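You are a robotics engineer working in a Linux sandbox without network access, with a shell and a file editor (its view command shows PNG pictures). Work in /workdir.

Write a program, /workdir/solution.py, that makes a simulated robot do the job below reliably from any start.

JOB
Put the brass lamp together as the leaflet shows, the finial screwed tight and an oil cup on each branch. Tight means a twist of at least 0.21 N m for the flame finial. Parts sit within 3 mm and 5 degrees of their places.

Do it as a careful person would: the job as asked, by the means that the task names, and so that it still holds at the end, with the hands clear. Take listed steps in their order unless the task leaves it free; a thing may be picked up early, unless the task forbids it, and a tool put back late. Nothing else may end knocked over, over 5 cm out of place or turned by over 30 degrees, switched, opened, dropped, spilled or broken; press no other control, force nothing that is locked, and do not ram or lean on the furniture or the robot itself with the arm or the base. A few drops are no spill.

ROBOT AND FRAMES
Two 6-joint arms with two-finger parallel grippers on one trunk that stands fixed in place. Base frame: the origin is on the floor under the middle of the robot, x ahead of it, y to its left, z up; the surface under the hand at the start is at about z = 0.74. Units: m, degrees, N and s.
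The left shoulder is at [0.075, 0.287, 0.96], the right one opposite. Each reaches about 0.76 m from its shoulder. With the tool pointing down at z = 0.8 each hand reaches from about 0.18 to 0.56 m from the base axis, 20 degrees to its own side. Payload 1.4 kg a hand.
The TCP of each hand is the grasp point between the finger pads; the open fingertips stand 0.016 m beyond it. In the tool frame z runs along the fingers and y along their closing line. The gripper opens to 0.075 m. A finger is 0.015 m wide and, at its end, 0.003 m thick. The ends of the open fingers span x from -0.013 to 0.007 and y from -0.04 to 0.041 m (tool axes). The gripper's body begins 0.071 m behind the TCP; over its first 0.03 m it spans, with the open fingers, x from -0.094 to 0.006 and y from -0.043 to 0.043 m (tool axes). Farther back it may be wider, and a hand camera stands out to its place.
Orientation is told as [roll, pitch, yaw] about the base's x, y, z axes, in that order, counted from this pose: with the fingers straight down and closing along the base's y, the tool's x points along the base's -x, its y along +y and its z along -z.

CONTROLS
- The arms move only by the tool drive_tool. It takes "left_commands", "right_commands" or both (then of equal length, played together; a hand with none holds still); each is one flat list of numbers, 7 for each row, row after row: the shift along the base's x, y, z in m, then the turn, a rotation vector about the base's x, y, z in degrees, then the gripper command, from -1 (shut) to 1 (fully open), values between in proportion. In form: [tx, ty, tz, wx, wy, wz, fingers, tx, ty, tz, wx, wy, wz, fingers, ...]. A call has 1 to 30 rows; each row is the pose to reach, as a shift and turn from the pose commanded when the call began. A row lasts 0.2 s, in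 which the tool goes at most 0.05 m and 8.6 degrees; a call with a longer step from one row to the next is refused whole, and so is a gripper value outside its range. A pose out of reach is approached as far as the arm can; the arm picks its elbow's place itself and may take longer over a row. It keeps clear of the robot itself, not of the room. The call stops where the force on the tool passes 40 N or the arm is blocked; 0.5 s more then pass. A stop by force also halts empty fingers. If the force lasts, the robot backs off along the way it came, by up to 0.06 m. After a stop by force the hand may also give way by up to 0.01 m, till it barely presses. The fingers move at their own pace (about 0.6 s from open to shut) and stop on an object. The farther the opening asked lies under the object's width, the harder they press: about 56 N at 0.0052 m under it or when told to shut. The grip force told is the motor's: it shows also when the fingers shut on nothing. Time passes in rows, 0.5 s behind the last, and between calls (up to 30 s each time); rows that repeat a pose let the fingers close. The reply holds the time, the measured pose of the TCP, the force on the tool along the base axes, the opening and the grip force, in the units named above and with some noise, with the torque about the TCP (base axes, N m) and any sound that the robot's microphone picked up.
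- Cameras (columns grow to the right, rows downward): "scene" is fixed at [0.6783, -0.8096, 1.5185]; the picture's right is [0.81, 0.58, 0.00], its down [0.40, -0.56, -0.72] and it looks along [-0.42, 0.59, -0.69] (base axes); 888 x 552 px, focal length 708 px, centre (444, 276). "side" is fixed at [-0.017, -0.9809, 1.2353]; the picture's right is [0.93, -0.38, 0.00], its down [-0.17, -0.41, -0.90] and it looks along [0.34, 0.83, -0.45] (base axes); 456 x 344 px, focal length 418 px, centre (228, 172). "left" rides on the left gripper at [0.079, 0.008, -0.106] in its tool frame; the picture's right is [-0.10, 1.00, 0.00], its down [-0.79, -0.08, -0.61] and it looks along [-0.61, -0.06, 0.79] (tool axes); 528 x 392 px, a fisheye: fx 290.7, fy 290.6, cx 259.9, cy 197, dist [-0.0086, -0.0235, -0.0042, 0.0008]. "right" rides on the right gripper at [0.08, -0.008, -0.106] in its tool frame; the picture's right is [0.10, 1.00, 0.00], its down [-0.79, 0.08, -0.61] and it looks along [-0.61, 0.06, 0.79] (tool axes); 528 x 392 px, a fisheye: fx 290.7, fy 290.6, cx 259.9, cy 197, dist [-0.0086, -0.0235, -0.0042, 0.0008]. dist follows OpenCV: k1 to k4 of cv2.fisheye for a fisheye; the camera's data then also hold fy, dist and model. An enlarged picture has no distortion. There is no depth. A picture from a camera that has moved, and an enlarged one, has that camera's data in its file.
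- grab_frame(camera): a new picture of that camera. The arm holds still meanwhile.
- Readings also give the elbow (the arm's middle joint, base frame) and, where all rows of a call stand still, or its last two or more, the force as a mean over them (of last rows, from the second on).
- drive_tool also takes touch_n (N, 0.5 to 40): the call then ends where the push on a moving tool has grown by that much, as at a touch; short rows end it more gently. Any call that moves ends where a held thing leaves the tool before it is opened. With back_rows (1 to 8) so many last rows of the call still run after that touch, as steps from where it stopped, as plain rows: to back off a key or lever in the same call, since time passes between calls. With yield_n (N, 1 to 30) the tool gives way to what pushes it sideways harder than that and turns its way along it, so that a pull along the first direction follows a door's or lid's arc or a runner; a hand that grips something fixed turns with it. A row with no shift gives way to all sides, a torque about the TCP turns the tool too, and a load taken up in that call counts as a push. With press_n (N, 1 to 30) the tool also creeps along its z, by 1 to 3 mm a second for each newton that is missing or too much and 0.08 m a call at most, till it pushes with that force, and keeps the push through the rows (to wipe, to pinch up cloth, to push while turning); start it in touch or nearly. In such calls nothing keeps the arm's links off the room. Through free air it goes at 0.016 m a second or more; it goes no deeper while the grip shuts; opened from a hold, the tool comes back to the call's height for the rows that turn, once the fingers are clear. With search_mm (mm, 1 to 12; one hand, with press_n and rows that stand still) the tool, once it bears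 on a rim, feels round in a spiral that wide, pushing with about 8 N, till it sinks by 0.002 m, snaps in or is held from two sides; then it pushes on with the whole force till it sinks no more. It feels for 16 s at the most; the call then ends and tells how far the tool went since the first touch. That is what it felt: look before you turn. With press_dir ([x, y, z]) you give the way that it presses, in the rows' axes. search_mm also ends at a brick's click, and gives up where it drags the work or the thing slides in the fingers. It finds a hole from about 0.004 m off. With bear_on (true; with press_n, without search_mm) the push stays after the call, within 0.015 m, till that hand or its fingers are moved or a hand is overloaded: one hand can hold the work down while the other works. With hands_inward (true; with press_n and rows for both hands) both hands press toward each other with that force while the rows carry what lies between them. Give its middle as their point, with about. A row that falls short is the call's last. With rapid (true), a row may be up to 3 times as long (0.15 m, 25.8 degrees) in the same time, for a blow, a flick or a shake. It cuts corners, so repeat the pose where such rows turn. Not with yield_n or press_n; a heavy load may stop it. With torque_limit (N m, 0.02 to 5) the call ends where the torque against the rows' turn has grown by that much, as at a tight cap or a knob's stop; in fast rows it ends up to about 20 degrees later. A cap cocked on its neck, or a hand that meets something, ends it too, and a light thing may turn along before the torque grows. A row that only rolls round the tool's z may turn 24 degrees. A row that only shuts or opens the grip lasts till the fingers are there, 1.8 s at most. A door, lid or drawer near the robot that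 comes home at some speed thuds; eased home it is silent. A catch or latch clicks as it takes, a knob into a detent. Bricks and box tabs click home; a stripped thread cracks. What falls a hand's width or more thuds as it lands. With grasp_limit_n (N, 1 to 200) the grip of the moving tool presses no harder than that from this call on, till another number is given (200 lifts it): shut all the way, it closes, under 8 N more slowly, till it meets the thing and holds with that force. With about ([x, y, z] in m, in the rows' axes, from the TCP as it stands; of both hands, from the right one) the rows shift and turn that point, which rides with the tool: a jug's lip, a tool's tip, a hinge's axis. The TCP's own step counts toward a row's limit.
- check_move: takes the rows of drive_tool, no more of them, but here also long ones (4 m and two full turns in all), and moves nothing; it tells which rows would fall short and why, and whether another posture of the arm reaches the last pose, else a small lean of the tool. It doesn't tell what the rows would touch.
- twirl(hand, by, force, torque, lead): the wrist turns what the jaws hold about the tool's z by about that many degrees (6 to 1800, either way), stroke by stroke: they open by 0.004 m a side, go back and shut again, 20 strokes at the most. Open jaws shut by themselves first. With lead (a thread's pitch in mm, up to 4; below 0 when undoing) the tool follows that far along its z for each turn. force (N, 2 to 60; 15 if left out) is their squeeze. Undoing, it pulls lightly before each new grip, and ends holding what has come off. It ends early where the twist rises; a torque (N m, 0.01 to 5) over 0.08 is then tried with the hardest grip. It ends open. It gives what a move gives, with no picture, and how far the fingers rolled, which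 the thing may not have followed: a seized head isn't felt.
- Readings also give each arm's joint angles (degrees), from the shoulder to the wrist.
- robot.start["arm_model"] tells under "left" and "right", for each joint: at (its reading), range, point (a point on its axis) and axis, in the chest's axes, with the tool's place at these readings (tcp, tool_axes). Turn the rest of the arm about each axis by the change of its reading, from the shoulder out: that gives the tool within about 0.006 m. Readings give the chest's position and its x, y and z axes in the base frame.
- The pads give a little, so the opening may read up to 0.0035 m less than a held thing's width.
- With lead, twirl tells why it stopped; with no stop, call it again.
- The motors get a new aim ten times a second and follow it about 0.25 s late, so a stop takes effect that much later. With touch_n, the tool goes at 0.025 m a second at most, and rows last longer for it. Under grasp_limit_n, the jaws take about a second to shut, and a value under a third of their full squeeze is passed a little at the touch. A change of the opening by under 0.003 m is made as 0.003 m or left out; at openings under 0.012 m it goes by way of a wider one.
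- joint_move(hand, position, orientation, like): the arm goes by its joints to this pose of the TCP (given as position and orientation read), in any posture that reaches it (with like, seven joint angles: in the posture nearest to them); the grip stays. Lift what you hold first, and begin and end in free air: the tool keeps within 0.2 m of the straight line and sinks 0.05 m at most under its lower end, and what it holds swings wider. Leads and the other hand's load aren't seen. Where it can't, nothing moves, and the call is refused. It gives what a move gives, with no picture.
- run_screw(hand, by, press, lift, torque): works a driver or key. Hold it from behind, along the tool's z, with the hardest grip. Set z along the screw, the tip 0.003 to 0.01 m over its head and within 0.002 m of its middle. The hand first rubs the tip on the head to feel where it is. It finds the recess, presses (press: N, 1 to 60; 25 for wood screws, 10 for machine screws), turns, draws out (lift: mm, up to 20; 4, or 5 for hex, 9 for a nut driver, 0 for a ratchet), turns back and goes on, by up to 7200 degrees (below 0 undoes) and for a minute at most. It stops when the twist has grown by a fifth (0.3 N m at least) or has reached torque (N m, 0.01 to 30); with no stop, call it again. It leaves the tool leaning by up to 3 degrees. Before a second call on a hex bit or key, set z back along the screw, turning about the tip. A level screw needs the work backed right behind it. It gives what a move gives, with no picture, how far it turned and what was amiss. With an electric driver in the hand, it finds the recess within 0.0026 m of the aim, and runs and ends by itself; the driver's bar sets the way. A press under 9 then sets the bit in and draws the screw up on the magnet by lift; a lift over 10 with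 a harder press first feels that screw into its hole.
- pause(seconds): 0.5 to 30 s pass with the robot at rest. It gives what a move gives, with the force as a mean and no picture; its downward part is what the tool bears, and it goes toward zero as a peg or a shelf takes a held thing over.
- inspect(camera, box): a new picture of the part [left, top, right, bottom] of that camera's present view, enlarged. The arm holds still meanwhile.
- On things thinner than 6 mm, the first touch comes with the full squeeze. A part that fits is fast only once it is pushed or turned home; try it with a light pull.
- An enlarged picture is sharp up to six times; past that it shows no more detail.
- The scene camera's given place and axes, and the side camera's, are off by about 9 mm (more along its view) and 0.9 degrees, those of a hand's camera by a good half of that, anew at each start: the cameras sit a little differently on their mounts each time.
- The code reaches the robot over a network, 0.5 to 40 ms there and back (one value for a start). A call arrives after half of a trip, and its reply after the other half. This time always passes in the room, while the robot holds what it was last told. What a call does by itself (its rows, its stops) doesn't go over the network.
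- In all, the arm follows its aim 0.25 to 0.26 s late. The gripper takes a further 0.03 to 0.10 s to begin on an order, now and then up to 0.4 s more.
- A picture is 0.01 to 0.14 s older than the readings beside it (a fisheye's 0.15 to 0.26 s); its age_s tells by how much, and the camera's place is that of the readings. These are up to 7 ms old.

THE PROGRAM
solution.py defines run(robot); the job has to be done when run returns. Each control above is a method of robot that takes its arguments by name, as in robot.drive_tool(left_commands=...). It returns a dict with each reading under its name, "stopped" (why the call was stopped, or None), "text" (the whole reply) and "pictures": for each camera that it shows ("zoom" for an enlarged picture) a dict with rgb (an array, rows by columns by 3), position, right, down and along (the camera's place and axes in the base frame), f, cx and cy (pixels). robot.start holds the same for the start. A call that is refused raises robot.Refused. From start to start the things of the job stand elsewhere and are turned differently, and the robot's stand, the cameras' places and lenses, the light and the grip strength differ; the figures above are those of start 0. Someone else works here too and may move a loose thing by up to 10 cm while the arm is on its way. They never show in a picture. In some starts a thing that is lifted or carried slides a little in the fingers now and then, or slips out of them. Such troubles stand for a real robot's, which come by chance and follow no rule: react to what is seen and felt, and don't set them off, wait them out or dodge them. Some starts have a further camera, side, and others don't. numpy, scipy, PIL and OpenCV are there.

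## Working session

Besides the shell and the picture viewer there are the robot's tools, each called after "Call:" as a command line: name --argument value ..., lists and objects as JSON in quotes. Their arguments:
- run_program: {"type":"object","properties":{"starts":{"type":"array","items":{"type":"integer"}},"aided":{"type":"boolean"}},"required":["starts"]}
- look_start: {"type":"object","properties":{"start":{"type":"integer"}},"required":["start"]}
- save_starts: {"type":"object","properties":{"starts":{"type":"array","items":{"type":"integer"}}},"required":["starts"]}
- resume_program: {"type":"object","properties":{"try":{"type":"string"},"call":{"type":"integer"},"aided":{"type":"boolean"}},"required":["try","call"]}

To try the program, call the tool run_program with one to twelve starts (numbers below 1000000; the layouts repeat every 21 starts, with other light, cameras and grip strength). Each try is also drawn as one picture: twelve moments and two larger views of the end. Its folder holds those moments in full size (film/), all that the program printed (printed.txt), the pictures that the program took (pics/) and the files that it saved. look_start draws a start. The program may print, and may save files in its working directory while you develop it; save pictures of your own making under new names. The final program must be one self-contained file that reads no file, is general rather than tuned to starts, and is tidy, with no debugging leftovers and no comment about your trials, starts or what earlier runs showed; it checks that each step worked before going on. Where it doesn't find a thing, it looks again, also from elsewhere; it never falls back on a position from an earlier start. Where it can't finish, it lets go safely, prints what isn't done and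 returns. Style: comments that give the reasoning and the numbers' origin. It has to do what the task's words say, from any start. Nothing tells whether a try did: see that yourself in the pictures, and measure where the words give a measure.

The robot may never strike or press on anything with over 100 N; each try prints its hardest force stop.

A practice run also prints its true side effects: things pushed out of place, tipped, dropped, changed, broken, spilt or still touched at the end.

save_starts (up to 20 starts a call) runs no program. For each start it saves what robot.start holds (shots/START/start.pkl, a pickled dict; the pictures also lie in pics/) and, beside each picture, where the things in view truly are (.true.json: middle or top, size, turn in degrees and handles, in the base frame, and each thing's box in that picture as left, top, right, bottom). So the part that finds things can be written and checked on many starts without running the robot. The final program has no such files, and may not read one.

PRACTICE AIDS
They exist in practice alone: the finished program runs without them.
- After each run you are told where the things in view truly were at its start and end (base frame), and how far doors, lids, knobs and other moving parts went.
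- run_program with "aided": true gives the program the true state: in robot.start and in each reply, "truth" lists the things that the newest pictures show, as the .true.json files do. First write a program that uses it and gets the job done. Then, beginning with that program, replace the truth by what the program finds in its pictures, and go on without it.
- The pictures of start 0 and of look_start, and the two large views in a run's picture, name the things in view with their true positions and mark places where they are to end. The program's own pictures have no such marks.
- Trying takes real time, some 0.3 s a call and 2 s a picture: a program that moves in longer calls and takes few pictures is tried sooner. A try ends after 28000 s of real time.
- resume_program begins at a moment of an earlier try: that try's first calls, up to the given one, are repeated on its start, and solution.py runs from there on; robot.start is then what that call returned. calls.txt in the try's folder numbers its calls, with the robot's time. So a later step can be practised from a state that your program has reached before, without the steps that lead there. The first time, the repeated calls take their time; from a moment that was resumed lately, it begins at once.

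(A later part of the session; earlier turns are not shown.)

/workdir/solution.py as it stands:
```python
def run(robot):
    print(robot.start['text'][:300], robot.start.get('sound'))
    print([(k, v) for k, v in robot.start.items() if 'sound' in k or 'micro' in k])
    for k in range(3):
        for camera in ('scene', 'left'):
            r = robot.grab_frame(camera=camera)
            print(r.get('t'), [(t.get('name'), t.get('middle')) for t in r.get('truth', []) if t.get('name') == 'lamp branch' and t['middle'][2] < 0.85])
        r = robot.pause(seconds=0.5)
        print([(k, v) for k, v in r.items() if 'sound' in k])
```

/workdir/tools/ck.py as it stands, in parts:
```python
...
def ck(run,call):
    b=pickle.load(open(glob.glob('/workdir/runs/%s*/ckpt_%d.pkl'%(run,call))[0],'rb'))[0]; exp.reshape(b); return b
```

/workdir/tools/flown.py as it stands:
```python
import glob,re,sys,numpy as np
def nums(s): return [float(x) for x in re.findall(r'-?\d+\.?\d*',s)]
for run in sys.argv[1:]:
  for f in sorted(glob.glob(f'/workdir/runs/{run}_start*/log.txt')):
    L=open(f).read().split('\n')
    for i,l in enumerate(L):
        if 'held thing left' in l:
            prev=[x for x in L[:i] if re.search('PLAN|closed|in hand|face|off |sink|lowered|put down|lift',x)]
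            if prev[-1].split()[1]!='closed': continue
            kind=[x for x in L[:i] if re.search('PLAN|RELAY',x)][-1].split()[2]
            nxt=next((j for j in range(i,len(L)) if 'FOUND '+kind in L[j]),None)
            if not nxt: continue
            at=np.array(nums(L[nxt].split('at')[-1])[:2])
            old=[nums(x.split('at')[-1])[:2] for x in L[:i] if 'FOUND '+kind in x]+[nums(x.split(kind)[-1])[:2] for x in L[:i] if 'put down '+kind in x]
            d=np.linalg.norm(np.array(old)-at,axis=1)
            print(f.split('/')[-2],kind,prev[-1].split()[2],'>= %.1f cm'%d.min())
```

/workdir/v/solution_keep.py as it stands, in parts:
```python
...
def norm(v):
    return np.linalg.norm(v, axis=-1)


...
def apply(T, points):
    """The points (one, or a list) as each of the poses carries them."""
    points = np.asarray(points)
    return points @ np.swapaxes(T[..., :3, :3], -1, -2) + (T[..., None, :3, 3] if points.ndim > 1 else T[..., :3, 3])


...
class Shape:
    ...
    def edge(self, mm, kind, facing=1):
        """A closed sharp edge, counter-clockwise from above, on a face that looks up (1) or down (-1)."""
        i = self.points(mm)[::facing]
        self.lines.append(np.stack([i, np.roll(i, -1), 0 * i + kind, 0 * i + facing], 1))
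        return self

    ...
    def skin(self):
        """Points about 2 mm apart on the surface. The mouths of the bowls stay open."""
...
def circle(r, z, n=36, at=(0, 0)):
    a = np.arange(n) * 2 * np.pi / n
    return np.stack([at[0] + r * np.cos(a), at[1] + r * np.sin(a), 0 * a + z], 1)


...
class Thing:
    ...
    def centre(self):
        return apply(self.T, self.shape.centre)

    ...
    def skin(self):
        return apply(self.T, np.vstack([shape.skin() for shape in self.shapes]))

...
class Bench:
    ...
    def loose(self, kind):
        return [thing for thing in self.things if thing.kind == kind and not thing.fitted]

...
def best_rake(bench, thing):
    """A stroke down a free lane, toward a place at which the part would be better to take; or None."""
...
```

Call:
resume_program --try "050_start188" --call 720 --aided true

```text
start 188: the program crashed; ended at 720 s after 1 calls; force stops 0; side effects: lp branch1 is still touched; picture: runs/056_start188/film.png
truly, at the start (base frame, m): lamp foot middle [0.478, -0.052, 0.849], turned -74.0 degrees; drip dish middle [0.556, 0.159, 0.75], turned -55.0 degrees; stout lamp stem middle [0.403, 0.077, 0.76], turned 85.0 degrees; branch ring middle [0.415, 0.196, 0.749], turned -74.0 degrees; slim lamp stem middle [0.424, 0.416, 0.765], turned 66.0 degrees; star oil bowl middle [0.602, 0.38, 0.753], turned 178.0 degrees; lamp bead middle [0.534, 0.282, 0.747], turned -164.0 degrees; lamp branch middle [0.386, -0.387, 0.748], turned -131.0 degrees; small oil cup middle [0.667, -0.051, 0.754], turned -138.0 degrees; lamp branch middle [0.734, -0.206, 0.748], turned 163.0 degrees; small oil cup middle [0.693, -0.398, 0.754], turned 24.0 degrees; lamp branch middle [0.535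, -0.293, 0.768], turned -11.0 degrees; small oil cup middle [0.404, -0.287, 0.754], turned 33.0 degrees; lamp branch middle [0.41, -0.532, 0.748], turned 43.0 degrees; small oil cup middle [0.525, -0.449, 0.754], turned -29.0 degrees; flame finial middle [0.424, -0.204, 0.749], turned 12.0 degrees
truly, at the end (base frame, m): lamp foot middle [0.478, -0.052, 0.849], turned -74.0 degrees; drip dish middle [0.478, -0.052, 0.79], turned -83.0 degrees; stout lamp stem middle [0.478, -0.052, 0.82], turned 60.0 degrees; branch ring middle [0.478, -0.053, 0.849], turned -60.0 degrees; slim lamp stem middle [0.478, -0.052, 0.883], turned 67.0 degrees; star oil bowl middle [0.602, 0.38, 0.753], turned 178.0 degrees; lamp bead middle [0.534, 0.282, 0.747], turned -164.0 degrees; lamp branch middle [0.434, -0.079, 0.864], turned -150.0 degrees; small oil cup middle [0.457, 0.124, 0.754], turned -138.0 degrees; lamp branch middle [0.386, 0.081, 0.798], turned 153.0 degrees; small oil cup middle [0.693, -0.398, 0.754], turned 24.0 degrees; lamp branch middle [0.503, -0.097, 0.864], turned -60.0 degrees; small oil cup middle [0.404, -0.287, 0.754], turned 33.0 degrees; lamp branch middle [0.452, -0.008, 0.864], turned 120.0 degrees; small oil cup middle [0.525, -0.449, 0.754], turned -29.0 degrees; flame finial middle [0.424, -0.204, 0.749], turned 12.0 degrees
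t: 719.6
left_position: [0.3698, 0.1088, 0.8081]
left_orientation: [5.3, 9.9, 63.2]
left_contact_force: [-0.5, 0.6, -2.5]
left_mean force: [0.1, -0.14, -1.8]
left_ft_torque: [0.01, -0.01, 0.04]
left_grip_width: 0.0187
left_finger_force: 57.3
left_joint angles: [20.6, 36.1, 0.0, 100.2, 50.0, 80.8, 82 None
[]
Traceback (most recent call last):
  File "solution.py", line 7, in run
    print(r.get('t'), [(t.get('name'), t.get('middle')) for t in r.get('truth', []) if t.get('name') == 'lamp branch' and t['middle'][2] < 0.85])
                                                                                                                          ~^^^^^^^^^^
KeyError: 'middle'
```

```bash
cd /workdir; cp v/solution_keep.py solution.py
grep -n "RAKE\|fetch branch\|raked\|raking\|FOUND branch\|RELAY\|TROUBLE" runs/043_start165/log.txt | cut -c1-190 | sed -n 5,62p; cat tools/ck.py; cat tools/dry.py | head -70
```

```text
158:  61 fetch branch 1.77
159:  61 fetch branch inf
161:  61 RELAY branch inf 0.0 inf None
167:  61 RAKE branch right [71.  -6.1 75.4] [-0.3  0.8 -0.6] [0.5 0.9 0. ] 40.0
169:  69    raking [  1.5   0.5   0.2   2.9 -12.7   2.2] [-0.6 -0.4  0.1]
170:  71    raked [-16.2 -30.7   1.1  15.7 -25.6   3. ] [ 2.7  0.9 -0.2]
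180:  81 FOUND branch scene at [ 71.7 -10.3  74.7] 102
192:  89 FOUND branch right at [ 71.8 -10.3  74.6] 102
204:  90 fetch branch inf
206:  90 RELAY branch inf 0.0 inf None
208:  90 RAKE branch right [68.7 -7.1 75.4] [-0.3 -0.8 -0.6] [1. 0. 0.] 80.0
210:  98    raking [ 1.3  2.  -0.1  2.3 -8.3  0.3] [ 4.9  2.  -0.9]
211: 100    raked [-74.7   0.2  -0.6   7.4 -25.1  -0.5] [ 1.5 -0.1 -0.6]
221: 110 FOUND branch scene at [ 71.8 -10.3  74.7] 102
233: 118 FOUND branch right at [ 71.9 -10.2  74.6] 102
245: 119 fetch branch inf
247: 119 RELAY branch inf 0.0 inf None
248: 119 RELAY branch inf 0.0 inf None
249: 119 RELAY branch inf 0.0 1.03 ('right', np.float64(0.0))
283: 171 FOUND branch right at [ 51.6 -45.2  75.8] -0
284: 171 fetch branch inf
286: 171 RELAY branch inf 0.0 inf None
290: 171 RAKE branch right [67.  -7.1 75.6] [-0.2  0.6 -0.7] [1. 0. 0.] 80.0
292: 179    raking [ 1.3 -0.1 -1.  -0.5  2.7 -0.6] [-1.4 -0.8  0.2]
293: 181    raked [-76.5   0.7  -0.9   6.8 -11.6   2.2] [1.8 0.2 0. ]
303: 191 FOUND branch scene at [ 71.7 -10.3  74.7] 102
316: 199 FOUND branch right at [ 71.9 -10.3  74.6] 102
328: 200 fetch branch inf
330: 200 RELAY branch inf 0.0 inf None
334: 200 RAKE branch right [73.9 -9.9 75.3] [-0.3 -0.8 -0.5] [ 1.  -0.3  0. ] 80.0
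336: 208    raking [  2.    1.8   4.    1.2 -11.9   0.9] [-0.2  0.3  0.2]
337: 210    raked [-71.9  19.1   5.9   4.5 -38.7  -6.1] [ 2.1  0.  -0.4]
347: 220 FOUND branch scene at [64.9 -8.5 74.7] 98
358: 227 FOUND branch right at [65.  -8.5 74.6] 98
359: 227 fetch branch inf
361: 227 RELAY branch inf 0.0 inf None
363: 227 RAKE branch right [67.8 -4.5 75.5] [-0.3  0.7 -0.7] [1.  0.3 0. ] 70.0
365: 235    raking [ 3.3  0.1  0.3  5.3 -4.8 -2.2] [-1.2 -0.5  0.1]
366: 237    raked [-60.4 -16.4   2.9  17.5 -33.9  -2.8] [ 2.1  0.5 -0.3]
375: 247 FOUND branch scene at [59.4 -9.6 74.7] 92
386: 255 FOUND branch right at [59.4 -9.6 74.7] 92
387: 255 fetch branch 3.31
388: 255 fetch branch 0.23
389: 255 fetch branch inf
391: 255 RELAY branch inf 0.0 inf None
397: 255 RAKE branch right [ 74.7 -12.   75.3] [-0.3 -0.8 -0.5] [0.5 0.9 0. ] 80.0
399: 263    raking [  7.7   4.8  18.7  13.4 -47.5   9.1] [-1.5  0.2  3. ]
400: 265    raked [-36.3 -65.7   1.7   5.1 -28.2   9.8] [1.1 0.7 0.6]
409: 275 FOUND branch scene at [ 69.7 -16.7  74.7] -16
422: 281 FOUND branch right at [ 69.7 -16.7  74.6] -16
423: 281 fetch branch inf
425: 281 RELAY branch inf 0.0 inf None
431: 281 RAKE branch right [ 71.1 -17.1  75.6] [-0.2  0.6 -0.7] [0.9 0.5 0. ] 80.0
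433: 289    raking [ 1.  -1.7 -0.6  0.  -1.1 -4.9] [-1.3 -1.   1.2]
434: 291    raked [-61.6 -38.2   2.3   3.1 -29.5  -6.5] [ 1.2  0.9 -0.8]
444: 301 FOUND branch scene at [ 63.6 -20.5  74.7] 2
455: 307 FOUND branch right at [ 63.6 -20.6  74.7] 3
456: 307 fetch branch 3.0
from sim0 import *
import exp, glob, warnings; warnings.simplefilter('ignore')
DEV.on=False
def ck(run,call):
    b=pickle.load(open(glob.glob('/workdir/runs/%s*/ckpt_%d.pkl'%(run,call))[0],'rb'))[0]; exp.reshape(b); return b
"""Kinematic dry run: perfect arms, no pictures."""
from sim0 import *
import warnings; warnings.simplefilter("ignore")
import finding, job, exp, dev, moves, turns
from job import *
class Dry:
    Refused=RuntimeError
    def __init__(self,s):
        self.start=pickle.load(open(f'/workdir/shots/{s}/start.pkl','rb')); self.T={a:read_pose(self.start,a) for a in SIDES}; self.w={a:.075 for a in SIDES}; self.n=0
    def check_move(self,**kw): return {}
    def drive_tool(self,**kw):
        self.n+=1; DEV.calls+=1
        for a in SIDES:
            if a+'_commands' in kw:
                r=np.reshape(kw[a+'_commands'],(-1,7))[-1]; self.T[a]=nudged(self.T[a],np.r_[r[:3],np.radians(r[3:6])])
                self.w[a]=(r[6]+1)*.0375 if r[6]>-1 else DEV.width if 'grasp_limit_n' in kw else self.w[a]*(r[6]>-1 or DEV.b.arms[a=='right'].held is not None)
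        out={'stopped':None,'text':''}
        for a in SIDES:
            out.update({a+'_position':self.T[a][:3,3],a+'_orientation':Rotation.from_matrix(self.T[a][:3,:3]@DOWN).as_euler('xyz',degrees=True),a+'_grip_width':self.w[a],a+'_contact_force':[0,0,0],a+'_ft_torque':[0,0,0]})
        return out
Arm.FRICTION=np.zeros(6); Arm.BACKLASH=0; WEIGHT.update({k:0 for k in WEIGHT})
Bench.snap=lambda *a,**k:None
Bench.measure=lambda *a,**k:True
Spanner.run=lambda s:(s.rehearse(),withdraw(s.bench,s.arm),setattr(s.bench,'tight',True),s.finial.frame.put(s.foot.T@s.finial.fitting.place,doubt(.001,1),s.foot.frame))
DEV.save=lambda b:None
def found(b):
    for t in b.lost(): t.lost=False
job.find_all=found; job.review=lambda *a:None; job.Chart=lambda *a:None
def fixtures(s):
    f='/workdir/v/fix%d.pkl'%(s%21)
    return pickle.load(open(f,'rb'))
def dry(s):
    b=DEV.b=Bench(Dry(s))
    for t in truth(s):
        k,T=true_pose(t); b.things.append(Thing(b,k,T,doubt(.001,1))); b.things[-1].fitted=k=='foot'; b.things[-1].lost=False
    v=View(b.robot.start['pictures']['scene']); v.camera=b.cameras['scene']; b.chart=finding.Chart(b,v); b.ground=firm_ground(b,[b.chart])
    for k,T in fixtures(s).items(): b.things.append(Thing(b,k,T,doubt(.001,1))); b.things[-1].lost=False
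    for a in b.arms: park(b,a)
    return b
def cheat(b,thing):
    s=seats_for(b,thing.kind); thing.frame.put(s.poses[0],doubt(.001,1),s.holders[0].frame); thing.fitted=True
    for a in b.arms: a.held=None
if __name__=='__main__':
    for s in map(int,sys.argv[1:]) if sys.argv[1:] else range(21):
        DEV.on=True; DEV.f=open('/workdir/v/dry%d.txt'%s,'w'); DEV.calls=0
        b=dry(s); t0=time.time(); end='ok'
        try: assemble(b); end='ok' if not steps_left(b) else 'LEFT '+steps_left(b)[0][0]
        except Trouble as e: end='FAILED %s'%e
        out=[]
        for l in open('/workdir/v/dry%d.txt'%s):
            w=l.split()[1:]
            if w[0]=='PLAN': out.append(w[1][:2]+w[2][:3]+('@'+w[-1] if w[-1]!='0' else ''))
            elif w[0]=='RELAY': out.append('R(%s %s)'%(w[1][:2],w[3][:3]))
            elif w[0] in('RAKE','FORK'): out.append(w[0].lower())
            elif w[0]=='TROUBLE': out.append('['+' '.join(w[1:6])+']')
        print(s,'%ds'%(time.time()-t0),b.robot.n,end,' '.join(out)[:420],flush=True)
```

View /workdir/runs/050_start186/pics/000_scene.png

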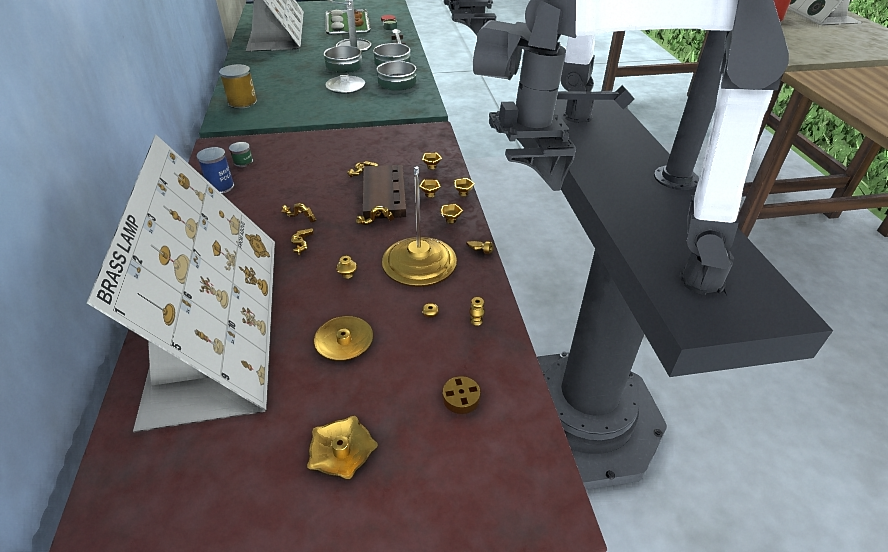

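```bash
cd /workdir; ls runs/043_start165/ckpt_* | head -12 | xargs -n1 basename | tr '\n' ' '; cat src/space.py | sed -n 1,75p; python3 -c "import matplotlib; print(matplotlib.__version__)"; grep -n "class Thing" -A45 src/bench.py
```

```text
ckpt_1026.pkl ckpt_1052.pkl ckpt_1120.pkl ckpt_1150.pkl ckpt_119.pkl ckpt_1223.pkl ckpt_1239.pkl ckpt_1312.pkl ckpt_1363.pkl ckpt_1401.pkl ckpt_1431.pkl ckpt_1534.pkl from arm import *


# --- Keeping clear -------------------------------------------------------------------------------------------

TRUNK = np.array([[-0.2, -0.42, 0.0], [0.125, 0.42, 0.89]])     # corners of the plate that carries the arms
CLEAR = 0.015       # m kept round the hand on free moves: several times the error of a fast move


class Space:
    """Everything that one arm has to keep clear of, as it stands now."""

    def __init__(self, bench, arm, ignore=(), other=True):
        self.arm = arm
        things = [t for t in bench.things if t not in ignore and t is not arm.held]
        self.tree = cKDTree(np.vstack([bench.clutter] + [t.skin() for t in things]), balanced_tree=False, compact_nodes=False)
        self.other = bench.other(arm).balls() if other else None

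    def clearance(self, q, width, load=None, floor=0.0):
        """Least free distance for each posture. Bulky parts of the arm count 5 mm larger than the fingertips.

        load: points of a held thing, in tool axes. floor: how much lower the table counts."""
        centres, radii = self.arm.balls(q, width)
        radii = radii + 0.005 * np.r_[~TIPS, np.ones(len(radii) - len(TIPS))]
        if load is not None:
            centres = np.concatenate([apply(self.arm.posed(q), load), centres], -2)
            radii = np.r_[np.zeros(len(load)), radii]
        small = radii < 0.02
        gap = centres[..., 2] - TABLE + floor - radii
        for mine, far in ((small, 0.035), (~small, 0.09)):
            apart = self.tree.query(centres[..., mine, :], distance_upper_bound=far)[0]
            gap[..., mine] = np.minimum(gap[..., mine], apart - radii[mine])
        gap = gap.min(-1)
        # By its own checks, the robot keeps about 0.04 m from its plate and 0.015 m from its upper arm.
        ends, sizes = centres[..., :-4, :], radii[:-4]
        outside = np.maximum(np.maximum(TRUNK[0] - ends, ends - TRUNK[1]), 0)
        gap = np.minimum(gap, (norm(outside) - sizes).min(-1) - 0.034)
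        links = len(radii) - 12
        hand = np.r_[:links - len(PALM_BALLS):5, links - len(PALM_BALLS):links]
        upper = norm(centres[..., hand, None, :] - centres[..., None, -4:, :])
        gap = np.minimum(gap, (upper - radii[hand, None] - radii[-4:]).min((-1, -2)) - 0.01)
        if self.other is not None:
            mine, theirs = ((r > 0.006) | (np.arange(len(r)) % 6 == 0) for r in (radii, self.other[1]))
            apart = norm(centres[..., mine, None, :] - self.other[0][theirs])
            gap = np.minimum(gap, (apart - radii[mine, None] - self.other[1][theirs]).min((-1, -2)) - 0.015)
        return gap

    def route(self, goal, width):
        """Joint angles along a free way to the goal. If need be, it first leads out of the tight ends."""
        start, load = self.arm.q, self.arm.held.load() if self.arm.held else None
        with suppress(Trouble):
            return self.link(start, goal, width, load)
        outward, inward = self.escape(start, width, load), self.escape(goal, width, load)
        return np.vstack([outward, self.link(outward[-1], inward[-1], width, load), inward[::-1]])

    def escape(self, q, width, load):
        """Small steps from a posture into the open, each the one of many drawn that gains most room."""
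        way, draw = [q], np.random.default_rng(0)
        for _ in range(10):
            steps = way[-1] + np.linspace(0, 1, 5)[:, None, None] * draw.normal(0, [1, 1, 1, 2, 2, 3], (80, 6))
            gap = np.minimum(self.clearance(steps, width, load), 2 * CLEAR)
            gain = (gap[-1] - gap[0]) * (gap.min(0) > gap[0] - 0.0005) * (self.arm.reach(self.arm.posed(steps[-1]))[1] > 1)
            if gain.max() > 0.0005:
                way.append(steps[-1, gain.argmax()])
        return np.array(way)

    def link(self, start, goal, width, load):
        """A free way between two postures: direct, or by way of one or two drawn ones."""
        arm = self.arm
        ends = self.clearance(np.array([start, goal]), width, load)
        tips = arm.posed(np.array([start, goal]))[:, :3, 3]

        def leg(a, b):
            return a + np.linspace(0, 1, int(np.abs((b - a) * [1, 1, 1, 0.6, 0.5, 0.4]).max() / 2) + 2)[1:, None] * (b - a)

43:class Thing:
44-    """A part of the lamp: loose on the table, held by an arm, or fitted to another part."""
45-
46-    def __init__(self, bench, kind, T, cov):
47-        self.kind, self.shape = kind, SHAPE[kind]
48-        self.fitted, self.seen, self.lost, self.propped = False, False, True, False
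49-        self.failures, self.fitting, self.refuted, self.origin = [], None, None, T
50-        self.frame = Frame(bench.belief, T, cov)
51-        self.shapes = [self.shape, SHAPE['rod']] if kind == 'foot' else [self.shape]
52-
53-    @property
54-    def T(self):
55-        return self.frame.T
56-
57-    @property
58-    def centre(self):
59-        return apply(self.T, self.shape.centre)
60-
61-    @property
62-    def upset(self):
63-        return self.kind in ON_EDGE and self.T[2, 2] < -0.5
64-
65-    def skin(self):
66-        return apply(self.T, np.vstack([shape.skin() for shape in self.shapes]))
67-
68-    def failed(self, arm, grips):
69-        """A cost for the grips that are like one that has failed with this arm."""
70-        cost = np.zeros(len(grips))
71-        for who, G in self.failures:
72-            apart = norm(grips[:, :3, :3].reshape(-1, 9) - G[:3, :3].ravel()) + norm(grips[:, :3, 3] - G[:3, 3]) / 0.03
73-            cost += (who is arm) * 1.2 * np.exp(-apart / 0.6)
74-        return cost
75-
76-    def load(self):
77-        """A thinned-out skin, in the axes of the hand that holds the thing."""
78-        points = self.shape.skin()
79-        return apply(self.frame.local, points[::len(points) // 80 + 1])
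80-
81-
82-class Bench:
83-    """The robot, and all that it knows of the table."""
84-
85-    def __init__(self, robot):
86-        self.robot, self.belief = robot, Belief()
87-        self.things, self.clutter, self.glints = [], np.zeros((0, 3)), []     # glints: places of unexplained brass
88-        self.arms = [Arm(self, side) for side in SIDES]Traceback (most recent call last):
  File "<string>", line 1, in <module>
    import matplotlib; print(matplotlib.__version__)
    ^^^^^^^^^^^^^^^^^
ModuleNotFoundError: No module named 'matplotlib'
```

```bash
cd /workdir; cat src/kin.py | sed -n 1,155p
```

```text
import copy
from collections import Counter
from contextlib import contextmanager, suppress
from functools import partial

import cv2
import numpy as np
from scipy.linalg import block_diag
from scipy.spatial import ConvexHull, cKDTree
from scipy.spatial.transform import Rotation

TABLE = 0.74                        # height of the table top, from the task
UP = np.array([0.0, 0.0, 1.0])
DOWN = np.diag([-1.0, 1.0, -1.0])   # the tool's axes at orientation [0, 0, 0]
SIDES = ('left', 'right')


class Trouble(Exception):
    """A step did not work out. The caller may try it another way."""


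class Missing(Trouble):
    """A part was looked for from every side and not found."""


# --- Poses: 4 x 4 matrices, alone or in stacks ---------------------------------------------------------------

def norm(v):
    return np.linalg.norm(v, axis=-1)


def unit(v):
    v = np.asarray(v, float)
    return v / (norm(v)[..., None] + 1e-12)


def rot(v):
    """Rotation matrix of a rotation vector in radians."""
    v = np.asarray(v, float)
    a = np.sqrt((v * v).sum(-1))[..., None, None] + 1e-9
    K = np.zeros(v.shape + (3,))
    K[..., [2, 0, 1], [1, 2, 0]], K[..., [1, 2, 0], [2, 0, 1]] = v, -v
    return np.eye(3) + np.sin(a) / a * K + (1 - np.cos(a)) / (a * a) * (K @ K)


def rotvec(R):
    return Rotation.from_matrix(R).as_rotvec()


def turn(axis, degrees):
    return rot(unit(axis) * np.radians(degrees)[..., None])


def angle(a, b):
    """Degrees between two directions."""
    return np.degrees(np.arccos(np.clip((unit(a) * unit(b)).sum(-1), -1, 1)))


def heading(v):
    return np.degrees(np.arctan2(v[..., 1], v[..., 0]))


def pose(R=np.eye(3), p=(0, 0, 0)):
    T = np.zeros(np.broadcast_shapes(np.shape(R)[:-2], np.shape(p)[:-1]) + (4, 4))
    T[..., :3, :3], T[..., :3, 3], T[..., 3, 3] = R, p, 1
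    return T


def inv(T):
    back = np.swapaxes(T[..., :3, :3], -1, -2)
    return pose(back, -(back @ T[..., :3, 3:])[..., 0])


def apply(T, points):
    """The points (one, or a list) as each of the poses carries them."""
    points = np.asarray(points)
    return points @ np.swapaxes(T[..., :3, :3], -1, -2) + (T[..., None, :3, 3] if points.ndim > 1 else T[..., :3, 3])


def shifted(T, by):
    return pose(T[..., :3, :3], T[..., :3, 3] + by)


def toward(a, b):
    """The least turn that takes one direction into another."""
    return turn(np.cross(a, b) + [1e-9, 0, 0], angle(a, b))


def about(point, R):
    """The turn R about a point."""
    return pose(R, point - R @ point)


def tilted(azimuth, tilt):
    """The tool leaning by tilt from straight down, its fingers toward azimuth and its camera underneath."""
    return turn(UP, azimuth) @ turn([0, -1, 0], tilt) @ DOWN


# --- The arms' geometry, in closed form: lengths and joint ranges as robot.start['arm_model'] gives them -----

SHOULDER = {'left': np.array([0.06, 0.3, 0.96]), 'right': np.array([0.06, -0.3, 0.96])}
MIRROR = {'left': -1.0, 'right': 1.0}
UPPER, FORE, FORE_BEND, WRIST = 0.264, 0.2523, np.radians(13.76), 0.074
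STRETCH = UPPER + FORE - 0.004              # any straighter, the elbow hunts and the tool with it by a centimetre
TCP = np.array([0.044, 0.0, 0.1663])        # from the wrist's middle, in tool axes
Q_LOW = np.array([-148, -88, 2, -88, 2, -118.0])
Q_HIGH = np.array([173, 118, 175, 88, 178, 118.0])


def forward(side, q):
    """For six joint angles: the tool's pose, a point on each joint's axis, and these axes."""
    s = MIRROR[side]
    a = np.moveaxis(np.radians(q), -1, 0)[..., None]
    out = np.cos(a[0]) * [1, 0, 0] + np.sin(a[0]) * [0, s, 0]
    across = np.cross(UP, out)

    def link(pitch):
        return out * np.sin(pitch) + UP * np.cos(pitch)

    shoulder = SHOULDER[side] + 0.02 * out
    elbow = shoulder + UPPER * link(a[1])
    knuckle = elbow + FORE * link(a[1] + a[2] - FORE_BEND)
    u, w = link(a[1] + a[2] + a[3]), link(a[1] + a[2] + a[3] + np.pi / 2)
    wrist = knuckle + WRIST * u
    z = u * np.sin(a[4]) + s * across * np.cos(a[4])
    x = w * np.cos(a[5]) + s * np.cross(z, w) * np.sin(a[5])
    R = np.stack([x, np.cross(z, x), z], -1)
    return (pose(R, wrist + R @ TCP), np.stack([SHOULDER[side] + 0 * out, shoulder, elbow, knuckle, wrist, wrist], -2),
            np.stack([s * UP + 0 * out, across, across, across, s * w, s * z], -2))


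def inverse(side, T, zeros=0.0):
    """Joint readings for a tool pose, and the room left: degrees to a joint's end or mm to the usable stretch."""
    s = MIRROR[side]
    R = T[..., :3, :3]
    W = T[..., :3, 3] - R @ TCP - SHOULDER[side]
    out = unit(W * [1, 1, 0])
    x, z = R[..., 0], R[..., 2]
    sideways = np.arcsin(np.clip((z * np.cross(UP, out)).sum(-1), -1, 1))
    pitch = np.arctan2((z * out).sum(-1), z[..., 2])
    pitch = np.where(pitch < -np.pi / 3, pitch + 2 * np.pi, pitch)
    w = out * np.cos(pitch)[..., None] - UP * np.sin(pitch)[..., None]
    roll = np.arctan2((x * np.cross(z, w)).sum(-1), (x * w).sum(-1))
    r, v = norm(W[..., :2]) - 0.02 - WRIST * np.sin(pitch), W[..., 2] - WRIST * np.cos(pitch)
    span = np.hypot(r, v)
    bend = np.arccos(np.clip((span ** 2 - UPPER ** 2 - FORE ** 2) / (2 * UPPER * FORE), -1, 1))
    lift = np.arctan2(r, v) - np.arctan2(FORE * np.sin(bend), UPPER + FORE * np.cos(bend))
    q = np.degrees(np.stack([s * np.arctan2(W[..., 1], W[..., 0]), lift, bend + FORE_BEND,
                             pitch - lift - bend - FORE_BEND, np.pi / 2 - s * sideways, s * roll], -1)) - zeros
    return q, np.minimum(np.minimum(q - Q_LOW, Q_HIGH - q).min(-1), (STRETCH - span) * 1000)


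def read_pose(reply, side):
    R = Rotation.from_euler('xyz', reply[side + '_orientation'], degrees=True).as_matrix() @ DOWN
    return pose(R, reply[side + '_position'])
```

```bash
cd /workdir; ls runs/043_start165/ckpt_* | xargs -n1 basename | sort -t_ -k2n | head -12 | tr '\n' ' '; cat > tools/rk1.py <<'E'
from ck import *
from job import *
import cv2
def plot(b,thing,strokes=(),ends=(),name='a',span=0.13):
    S=3200; c=thing.centre[:2]; img=np.full((int(2*span*S),int(2*span*S),3),255,np.uint8)
    def px(p): return (int((c[1]-p[1]+span)*S),int((c[0]-p[0]+span)*S))
    for t in b.things:
        for p in t.skin()[::2]:
            if p[2]<TABLE+.04: cv2.circle(img,px(p),1,(0,140,220) if t is thing else (150,150,150),-1)
    for p in b.clutter:
        if p[2]<TABLE+.04: cv2.circle(img,px(p),1,(200,150,150),-1)
    for T in ends:
        for p in apply(T,thing.shape.skin()[::6]): cv2.circle(img,px(p),1,(0,180,0),-1)
    for s in SHOULDER.values():
        for r in (.70,.72): cv2.circle(img,px(s),int(r*S),(255,200,200),1)
    for T,shift in strokes:
        tip=apply(T,[0,0,.016]); cv2.arrowedLine(img,px(tip),px(tip+shift),(0,0,255),1,tipLength=.05)
        for x in FINGER_BALLS[FINGER_BALLS[:,2]>-.02]: cv2.circle(img,px(apply(T,x[:3]*[1,0,1])),int(2*x[3]*S),(60,60,60),1)
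    cv2.imwrite(f'/workdir/v/{name}.png',img)
if __name__=='__main__':
  for call,name in ((61,'b'),(90,'c'),(171,'f')):
    b=ck('043_start165',call)
    thing=min(b.loose('branch'),key=lambda t:norm(t.centre[:2]-[.72,-.05]))
    t0=time.time(); s=best_rake(b,thing); print(call,thing.centre,time.time()-t0, s[0].side, s[1][:3,3], s[2:], norm((thing.centre-SHOULDER['right'])[:2]))
    plot(b,thing,[(s[1],-s[2]*s[3])],name=name)
E
cd tools; python3 rk1.py; python3 mont.py ../v/a.png 3 0.8 ../v/b.png ../v/c.png ../v/f.png
```

```text
ckpt_61.pkl ckpt_90.pkl ckpt_119.pkl ckpt_171.pkl ckpt_200.pkl ckpt_227.pkl ckpt_255.pkl ckpt_281.pkl ckpt_307.pkl ckpt_375.pkl ckpt_452.pkl ckpt_556.pkl 61 [ 0.7 -0.   0.7] 10.092997550964355 right [ 0.7 -0.1  0.8] (array([0.5, 0.9, 0. ]), np.float64(0.04)) 0.7154708276549205
90 [ 0.7 -0.1  0.7] 6.809255599975586 right [ 0.7 -0.1  0.8] (array([1., 0., 0.]), 0.08) 0.6982456548695285
171 [ 0.7 -0.1  0.7] 6.155184507369995 right [ 0.7 -0.1  0.8] (array([1., 0., 0.]), 0.08) 0.6992851341673354
```

View /workdir/v/a.png

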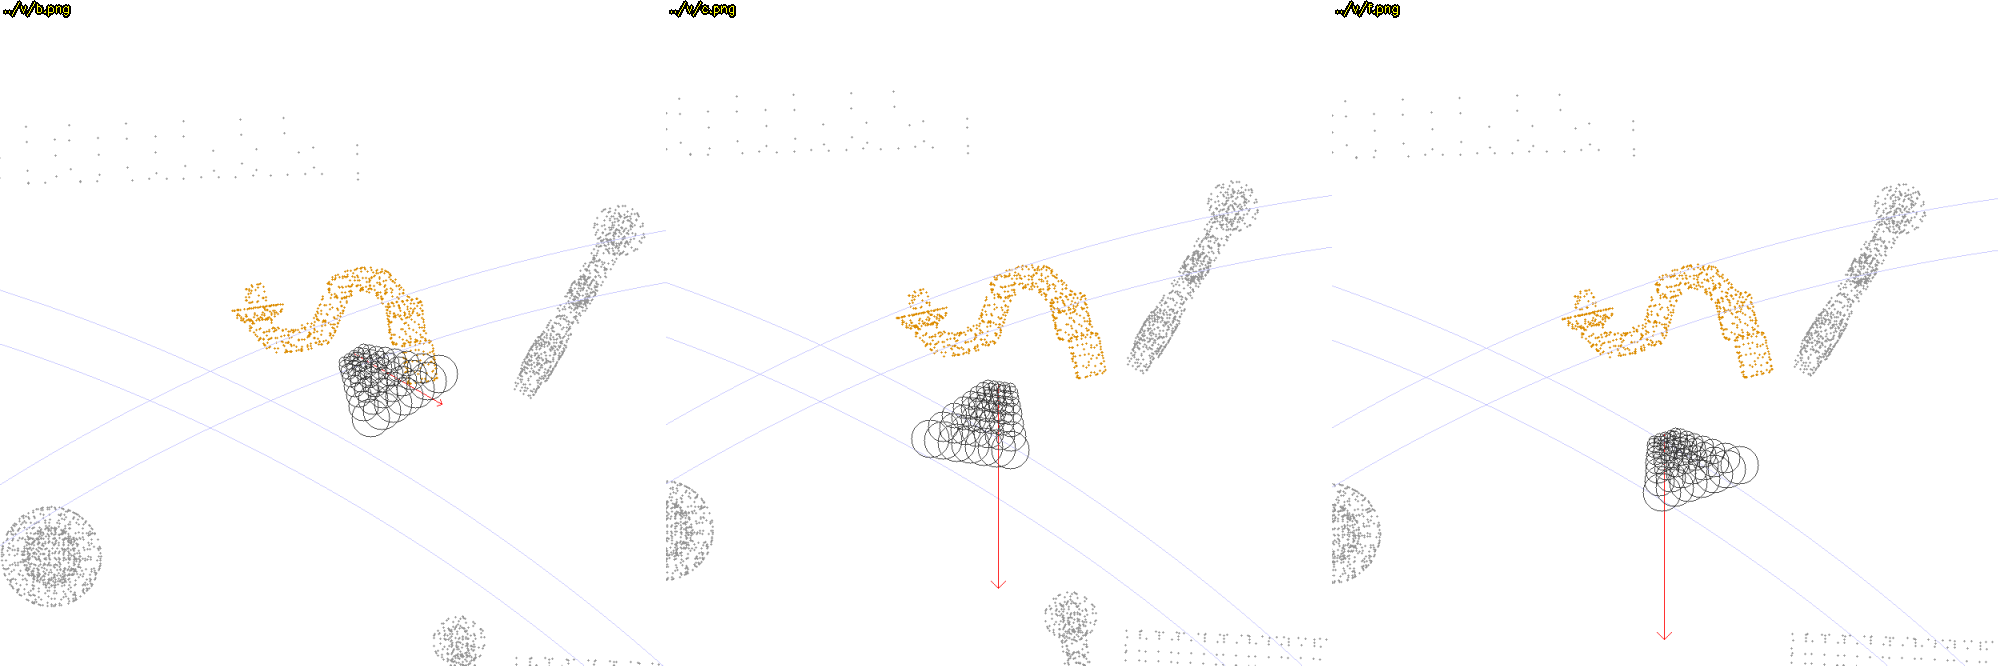

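```bash
cd /workdir; cat src/exp.py; cat src/main.py tools/sol_full.py; sed -n 100,143p src/space.py; cat src/dev.py | head -30
```

```text
from main import *
import main, sys,os,pickle; sys.path.insert(0,'/workdir/tools')
from sim0 import true_pose, KEY
DEV.on=True
def alltruth(robot):
    seen={}; pics={}
    for c in ('scene','side','left','right'):
        try: r=robot.grab_frame(camera=c)
        except robot.Refused: continue
        pics.update(r['pictures'])
        for t in r.get('truth',[]): seen[tuple(t['centre'])]=t
    return list(seen.values()),dict(robot.start,pictures=pics)
def compare_truth(b,thing,truth):
    L=[true_pose(t) for t in truth]
    if not L or thing.kind in FIXTURES: return 'at %s %.0f'%(thing.T[:3,3]*100,heading(thing.T[:3,0]))
    k,T=min(L,key=lambda x:norm(apply(x[1],SHAPE[x[0]].centre)-thing.centre))
    per=1 if k in ROUND else SYMMETRY.get(k,360)
    d=(thing.centre-apply(T,SHAPE[k].centre))*1000; yaw=wrapped(heading(thing.T[:3,0])-heading(T[:3,0]),per)
    return '%s d %s yaw %.0f up %s true %s'%('ok' if k==thing.kind and norm(d)<30 else 'WRONG '+k,d,yaw,thing.T[2,:3],T[2,:3])
def found(b,thing,view): log('FOUND',thing.kind,view.name,compare_truth(b,thing,b.robot.last.get('truth',[])))
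DEV.found=found
def keep(b,view,*more):
    if not DEV.dump: return
    import gzip
    r=b.robot; b.robot=None; L=b.lenses; b.lenses=None; lens=[a.lens for a in b.arms]; lv=view.levels; view.levels=[]; rgb=view.rgb; view.rgb=cv2.imencode('.png',rgb)[1]
    for a in b.arms: a.lens=None
    for t in b.things: t.shape=t.shapes=None
    os.makedirs('keep',exist_ok=True); pickle.dump((b,view,r.last.get('truth',[]))+more,open('keep/%s%04d.pkl'%('z' if more else 'o',DEV.calls),'wb'))
    b.robot=r; b.lenses=L; view.levels=lv; view.rgb=rgb; reshape(b)
    for a,l in zip(b.arms,lens): a.lens=l
def reshape(b):
    b.glints=getattr(b,'glints',[]); b.twist=getattr(b,'twist',0.0)
    for t in b.things: t.propped=getattr(t,'propped',False)
    for a in b.arms: a.working=0.0; a.nudge(0); a.home=home_for(a.side,b.cameras['scene'].T[:3,3])
    for t in b.things: t.shape=SHAPE[t.kind]; t.shapes=[t.shape,SHAPE['rod']] if t.kind=='foot' else [t.shape]
def unkeep(f):
    out=pickle.load(open(f,'rb')); reshape(out[0]); out[1].rgb=cv2.imdecode(out[1].rgb,1); return out
DEV.keep=keep
def setup(robot):
    b=Bench(Counted(robot)); get_ready(b); return b
def audit(b):
    seen={}
    for c in b.cameras:
        for t in b.robot.grab_frame(camera=c).get('truth',[]): seen[tuple(t['centre'])]=t
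    for t in b.things: log('AUDIT',t.kind,'LOST' if t.lost else compare_truth(b,t,list(seen.values())))
def save(b,*more):
    r=b.robot; b.robot=None
    pickle.dump((b,)+more,open('ckpt_%d.pkl'%DEV.calls,'wb')); b.robot=r; log('CKPT')
def load(robot,run,call):
    import glob
    out=pickle.load(open(glob.glob('/workdir/runs/%s*/ckpt_%d.pkl'%(run,call))[0],'rb')); b=out[0]
    b.robot=Counted(robot); DEV.calls=call
    reshape(b)
    return out if len(out)>1 else b
def tell(b,*names):
    r=b.robot.grab_frame(camera='scene')
    for t in r.get('truth',[]):
        if KEY[t['name']] in names: log('TRUE',{k:v for k,v in t.items() if k not in('size','box','handles')})
DEV.save=save
def guarded(f):
    def run(robot):
        import traceback
        try: f(robot)
        except Exception: log('CRASH',traceback.format_exc()[-900:]); print('crash')
        import resource; log('END',time.process_time(),time.time()-DEV.t0,resource.getrusage(0).ru_maxrss>>10)
    return run
from job import *


def run(robot):
    bench = Bench(robot)
    DEV.bench = bench  # DEV
    try:
        get_ready(bench)
        assemble(bench)
    except Trouble as trouble:
        print(f'Cannot go on: {trouble}.')
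    left = [name for name, _ in steps_left(bench)]
    if left:
        recover(bench)
        print(f'Not done: {", ".join(left)}.')
    else:
        print(f'The lamp is together, and its finial is tight at {bench.twist:.2f} N m.')
import os; os.environ['OMP_NUM_THREADS']=os.environ['OPENBLAS_NUM_THREADS']='1'
import sys; sys.path.insert(0,'/workdir/src')
from exp import *
cv2.setNumThreads(1)
@guarded
def run(robot):
    DEV.cap=2600
    try: main.run(Counted(robot))
    finally: b=DEV.bench; log('LEFT',[s[0] for s in steps_left(b)]); audit(b)
            for a in outward[:4]:
                for b in inward[:4]:
                    if free(a, b):
                        return np.vstack([leg(start, a), leg(a, b), leg(b, goal)])
        raise Trouble(f'no free way for the {arm.side} arm')

    def way_out(self, T, width, length=0.05):
        """The straight way off a tight place that gains room soonest: its end, and the least room on it.

        After 0.02 m the fingers are off a part. From there on a way had better end early, short of the robot's
        own body, than be given up for one that hooks the part."""
        back = -T[:3, 2]
        ways = unit([back, back + 0.4 * UP, back + UP, back + 3 * UP, UP, back * [1, 1, 0]]
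                    + [back + aside * T[:3, 0] for aside in (0.4, -0.4, 2, -2)])
        steps = length * np.array([0.06, 0.12, 0.2, 0.3, 0.45, 0.7, 1.0])
        poses = shifted(T, ways[:, None] * steps[:, None])
        q, room = self.arm.reach(poses)
        gap = self.clearance(q, width, floor=0.003)
        usable = (room > min(self.arm.reach(T)[1], 0) - 0.5) & ((gap > -0.003) | (steps < 0.02))
        usable = np.minimum.accumulate(usable, 1)
        gap = np.where(usable, gap, np.where(usable[:, steps > 0.02][:, :1], 0.0015, -0.001))
        best = np.argmax(4 * gap.min(1) + np.minimum(gap, CLEAR).mean(1) + 0.01 * usable.mean(1))
        return [T, *poses[best]][usable[best].sum()], gap[best].min()


def travel(bench, arm, T, pace=0.04):
    """Take the arm to a true pose along a free way."""
    goal, room = arm.reach(T)
    if room < 0:
        raise Trouble(f'a pose is out of the {arm.side} arm\'s reach')
    q = Space(bench, arm).route(goal, arm.width)
    poses, last, rows = forward(arm.side, q)[0], arm.read, []
    for k in range(len(q) - 1):
        step = difference(poses[k + 1], last)
        # Short rows near both ends, where things are close and the arm would cut corners.
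        near = min(norm(poses[k, :3, 3] - end[:3, 3]) for end in (arm.read, poses[-1]))
        if max(norm(step[:3]), norm(step[3:]) / 3.2) > min(pace, 0.015 + near / 2):
            rows, last = rows + [k], poses[k]
    arm.steer(q[rows + [-1]])


def withdraw(bench, arm):
    """Draw the hand straight back out of wherever it is."""
    arm.follow([Space(bench, arm).way_out(arm.T, arm.width)[0]], 0.01, free=False)
import os, time, cv2, numpy as np
np.set_printoptions(precision=1, suppress=True, linewidth=170)
class DEV:
    f = None; cap = 1e9; n = 0; calls = 0; on = True; t0 = time.time(); pics = True; dump = False
def log(*a):
    if not DEV.on: return
    if DEV.f is None: DEV.f = open('log.txt', 'w')
    print('%4d' % DEV.calls, *[round(float(x), 2) if isinstance(x, (float, np.floating)) else x for x in a], file=DEV.f, flush=True)
def show(t, name, need):
    if not DEV.on: return
    DEV.n += 1
    d = (t.T[:3, 3] - t.guess[:3, 3]) * 1000
    log('   fit#%d %s %s q %.2f sur %.0f share %.2f' % (DEV.n, getattr(t.view, 'name', ''), name, t.quality, t.surprise, t.share), d, '' if t.worth >= need else 'REJECTED')
    if DEV.dump==2 and t.view.dist is None and name!='jaws' and t.scale>2500:
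        import pickle; os.makedirs('dump',exist_ok=True); v=t.view
        pickle.dump(dict(name=name,png=cv2.imencode('.png',v.rgb)[1],f=v.f,c=v.c,C=t.camera,T=t.T,q=t.quality,cam=v.name,solids=getattr(t.hidden,'solids',None)),open('dump/%04d.pkl'%DEV.n,'wb'))
    if not DEV.pics or not hasattr(t, 'px') or not len(t.px): return
    import copy
    t = copy.copy(t)
    if not t.draw(): return
    t.probe(4); t.match(0)
    c = (t.px.min(0) + t.px.max(0)) / 2; h = np.ptp(t.px, axis=0).max() * .7 + 8; s = 300 / (2 * h)
    im = cv2.warpAffine(t.view.rgb[:, :, ::-1].copy(), np.array([[s, 0, 150 - c[0] * s], [0, s, 150 - c[1] * s]]), (300, 300))
    for p, g, f in zip(t.px, t.gap, t.found):
        ok = f > 0.15 and abs(g) < 1 + 1.6 * t.sigma
        cv2.circle(im, tuple(np.rint(((p - c) * s + 150) * 16).astype(int)), 16, (0, 255, 0) if ok else (255, 0, 255), -1, cv2.LINE_AA, 4)
    os.makedirs('fits', exist_ok=True); cv2.imwrite('fits/%04d.jpg' % DEV.n, im, [cv2.IMWRITE_JPEG_QUALITY, 85])
def bend(arm, behind, way, n):
    if DEV.on and os.path.exists('log.txt'):
        with open('bend.txt', 'a') as f: print(DEV.calls, arm.side, arm.held.kind if arm.holds() else 'none', n, *np.round(np.r_[arm.q, behind, way, arm.droop(arm.q)], 3), file=f)
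```

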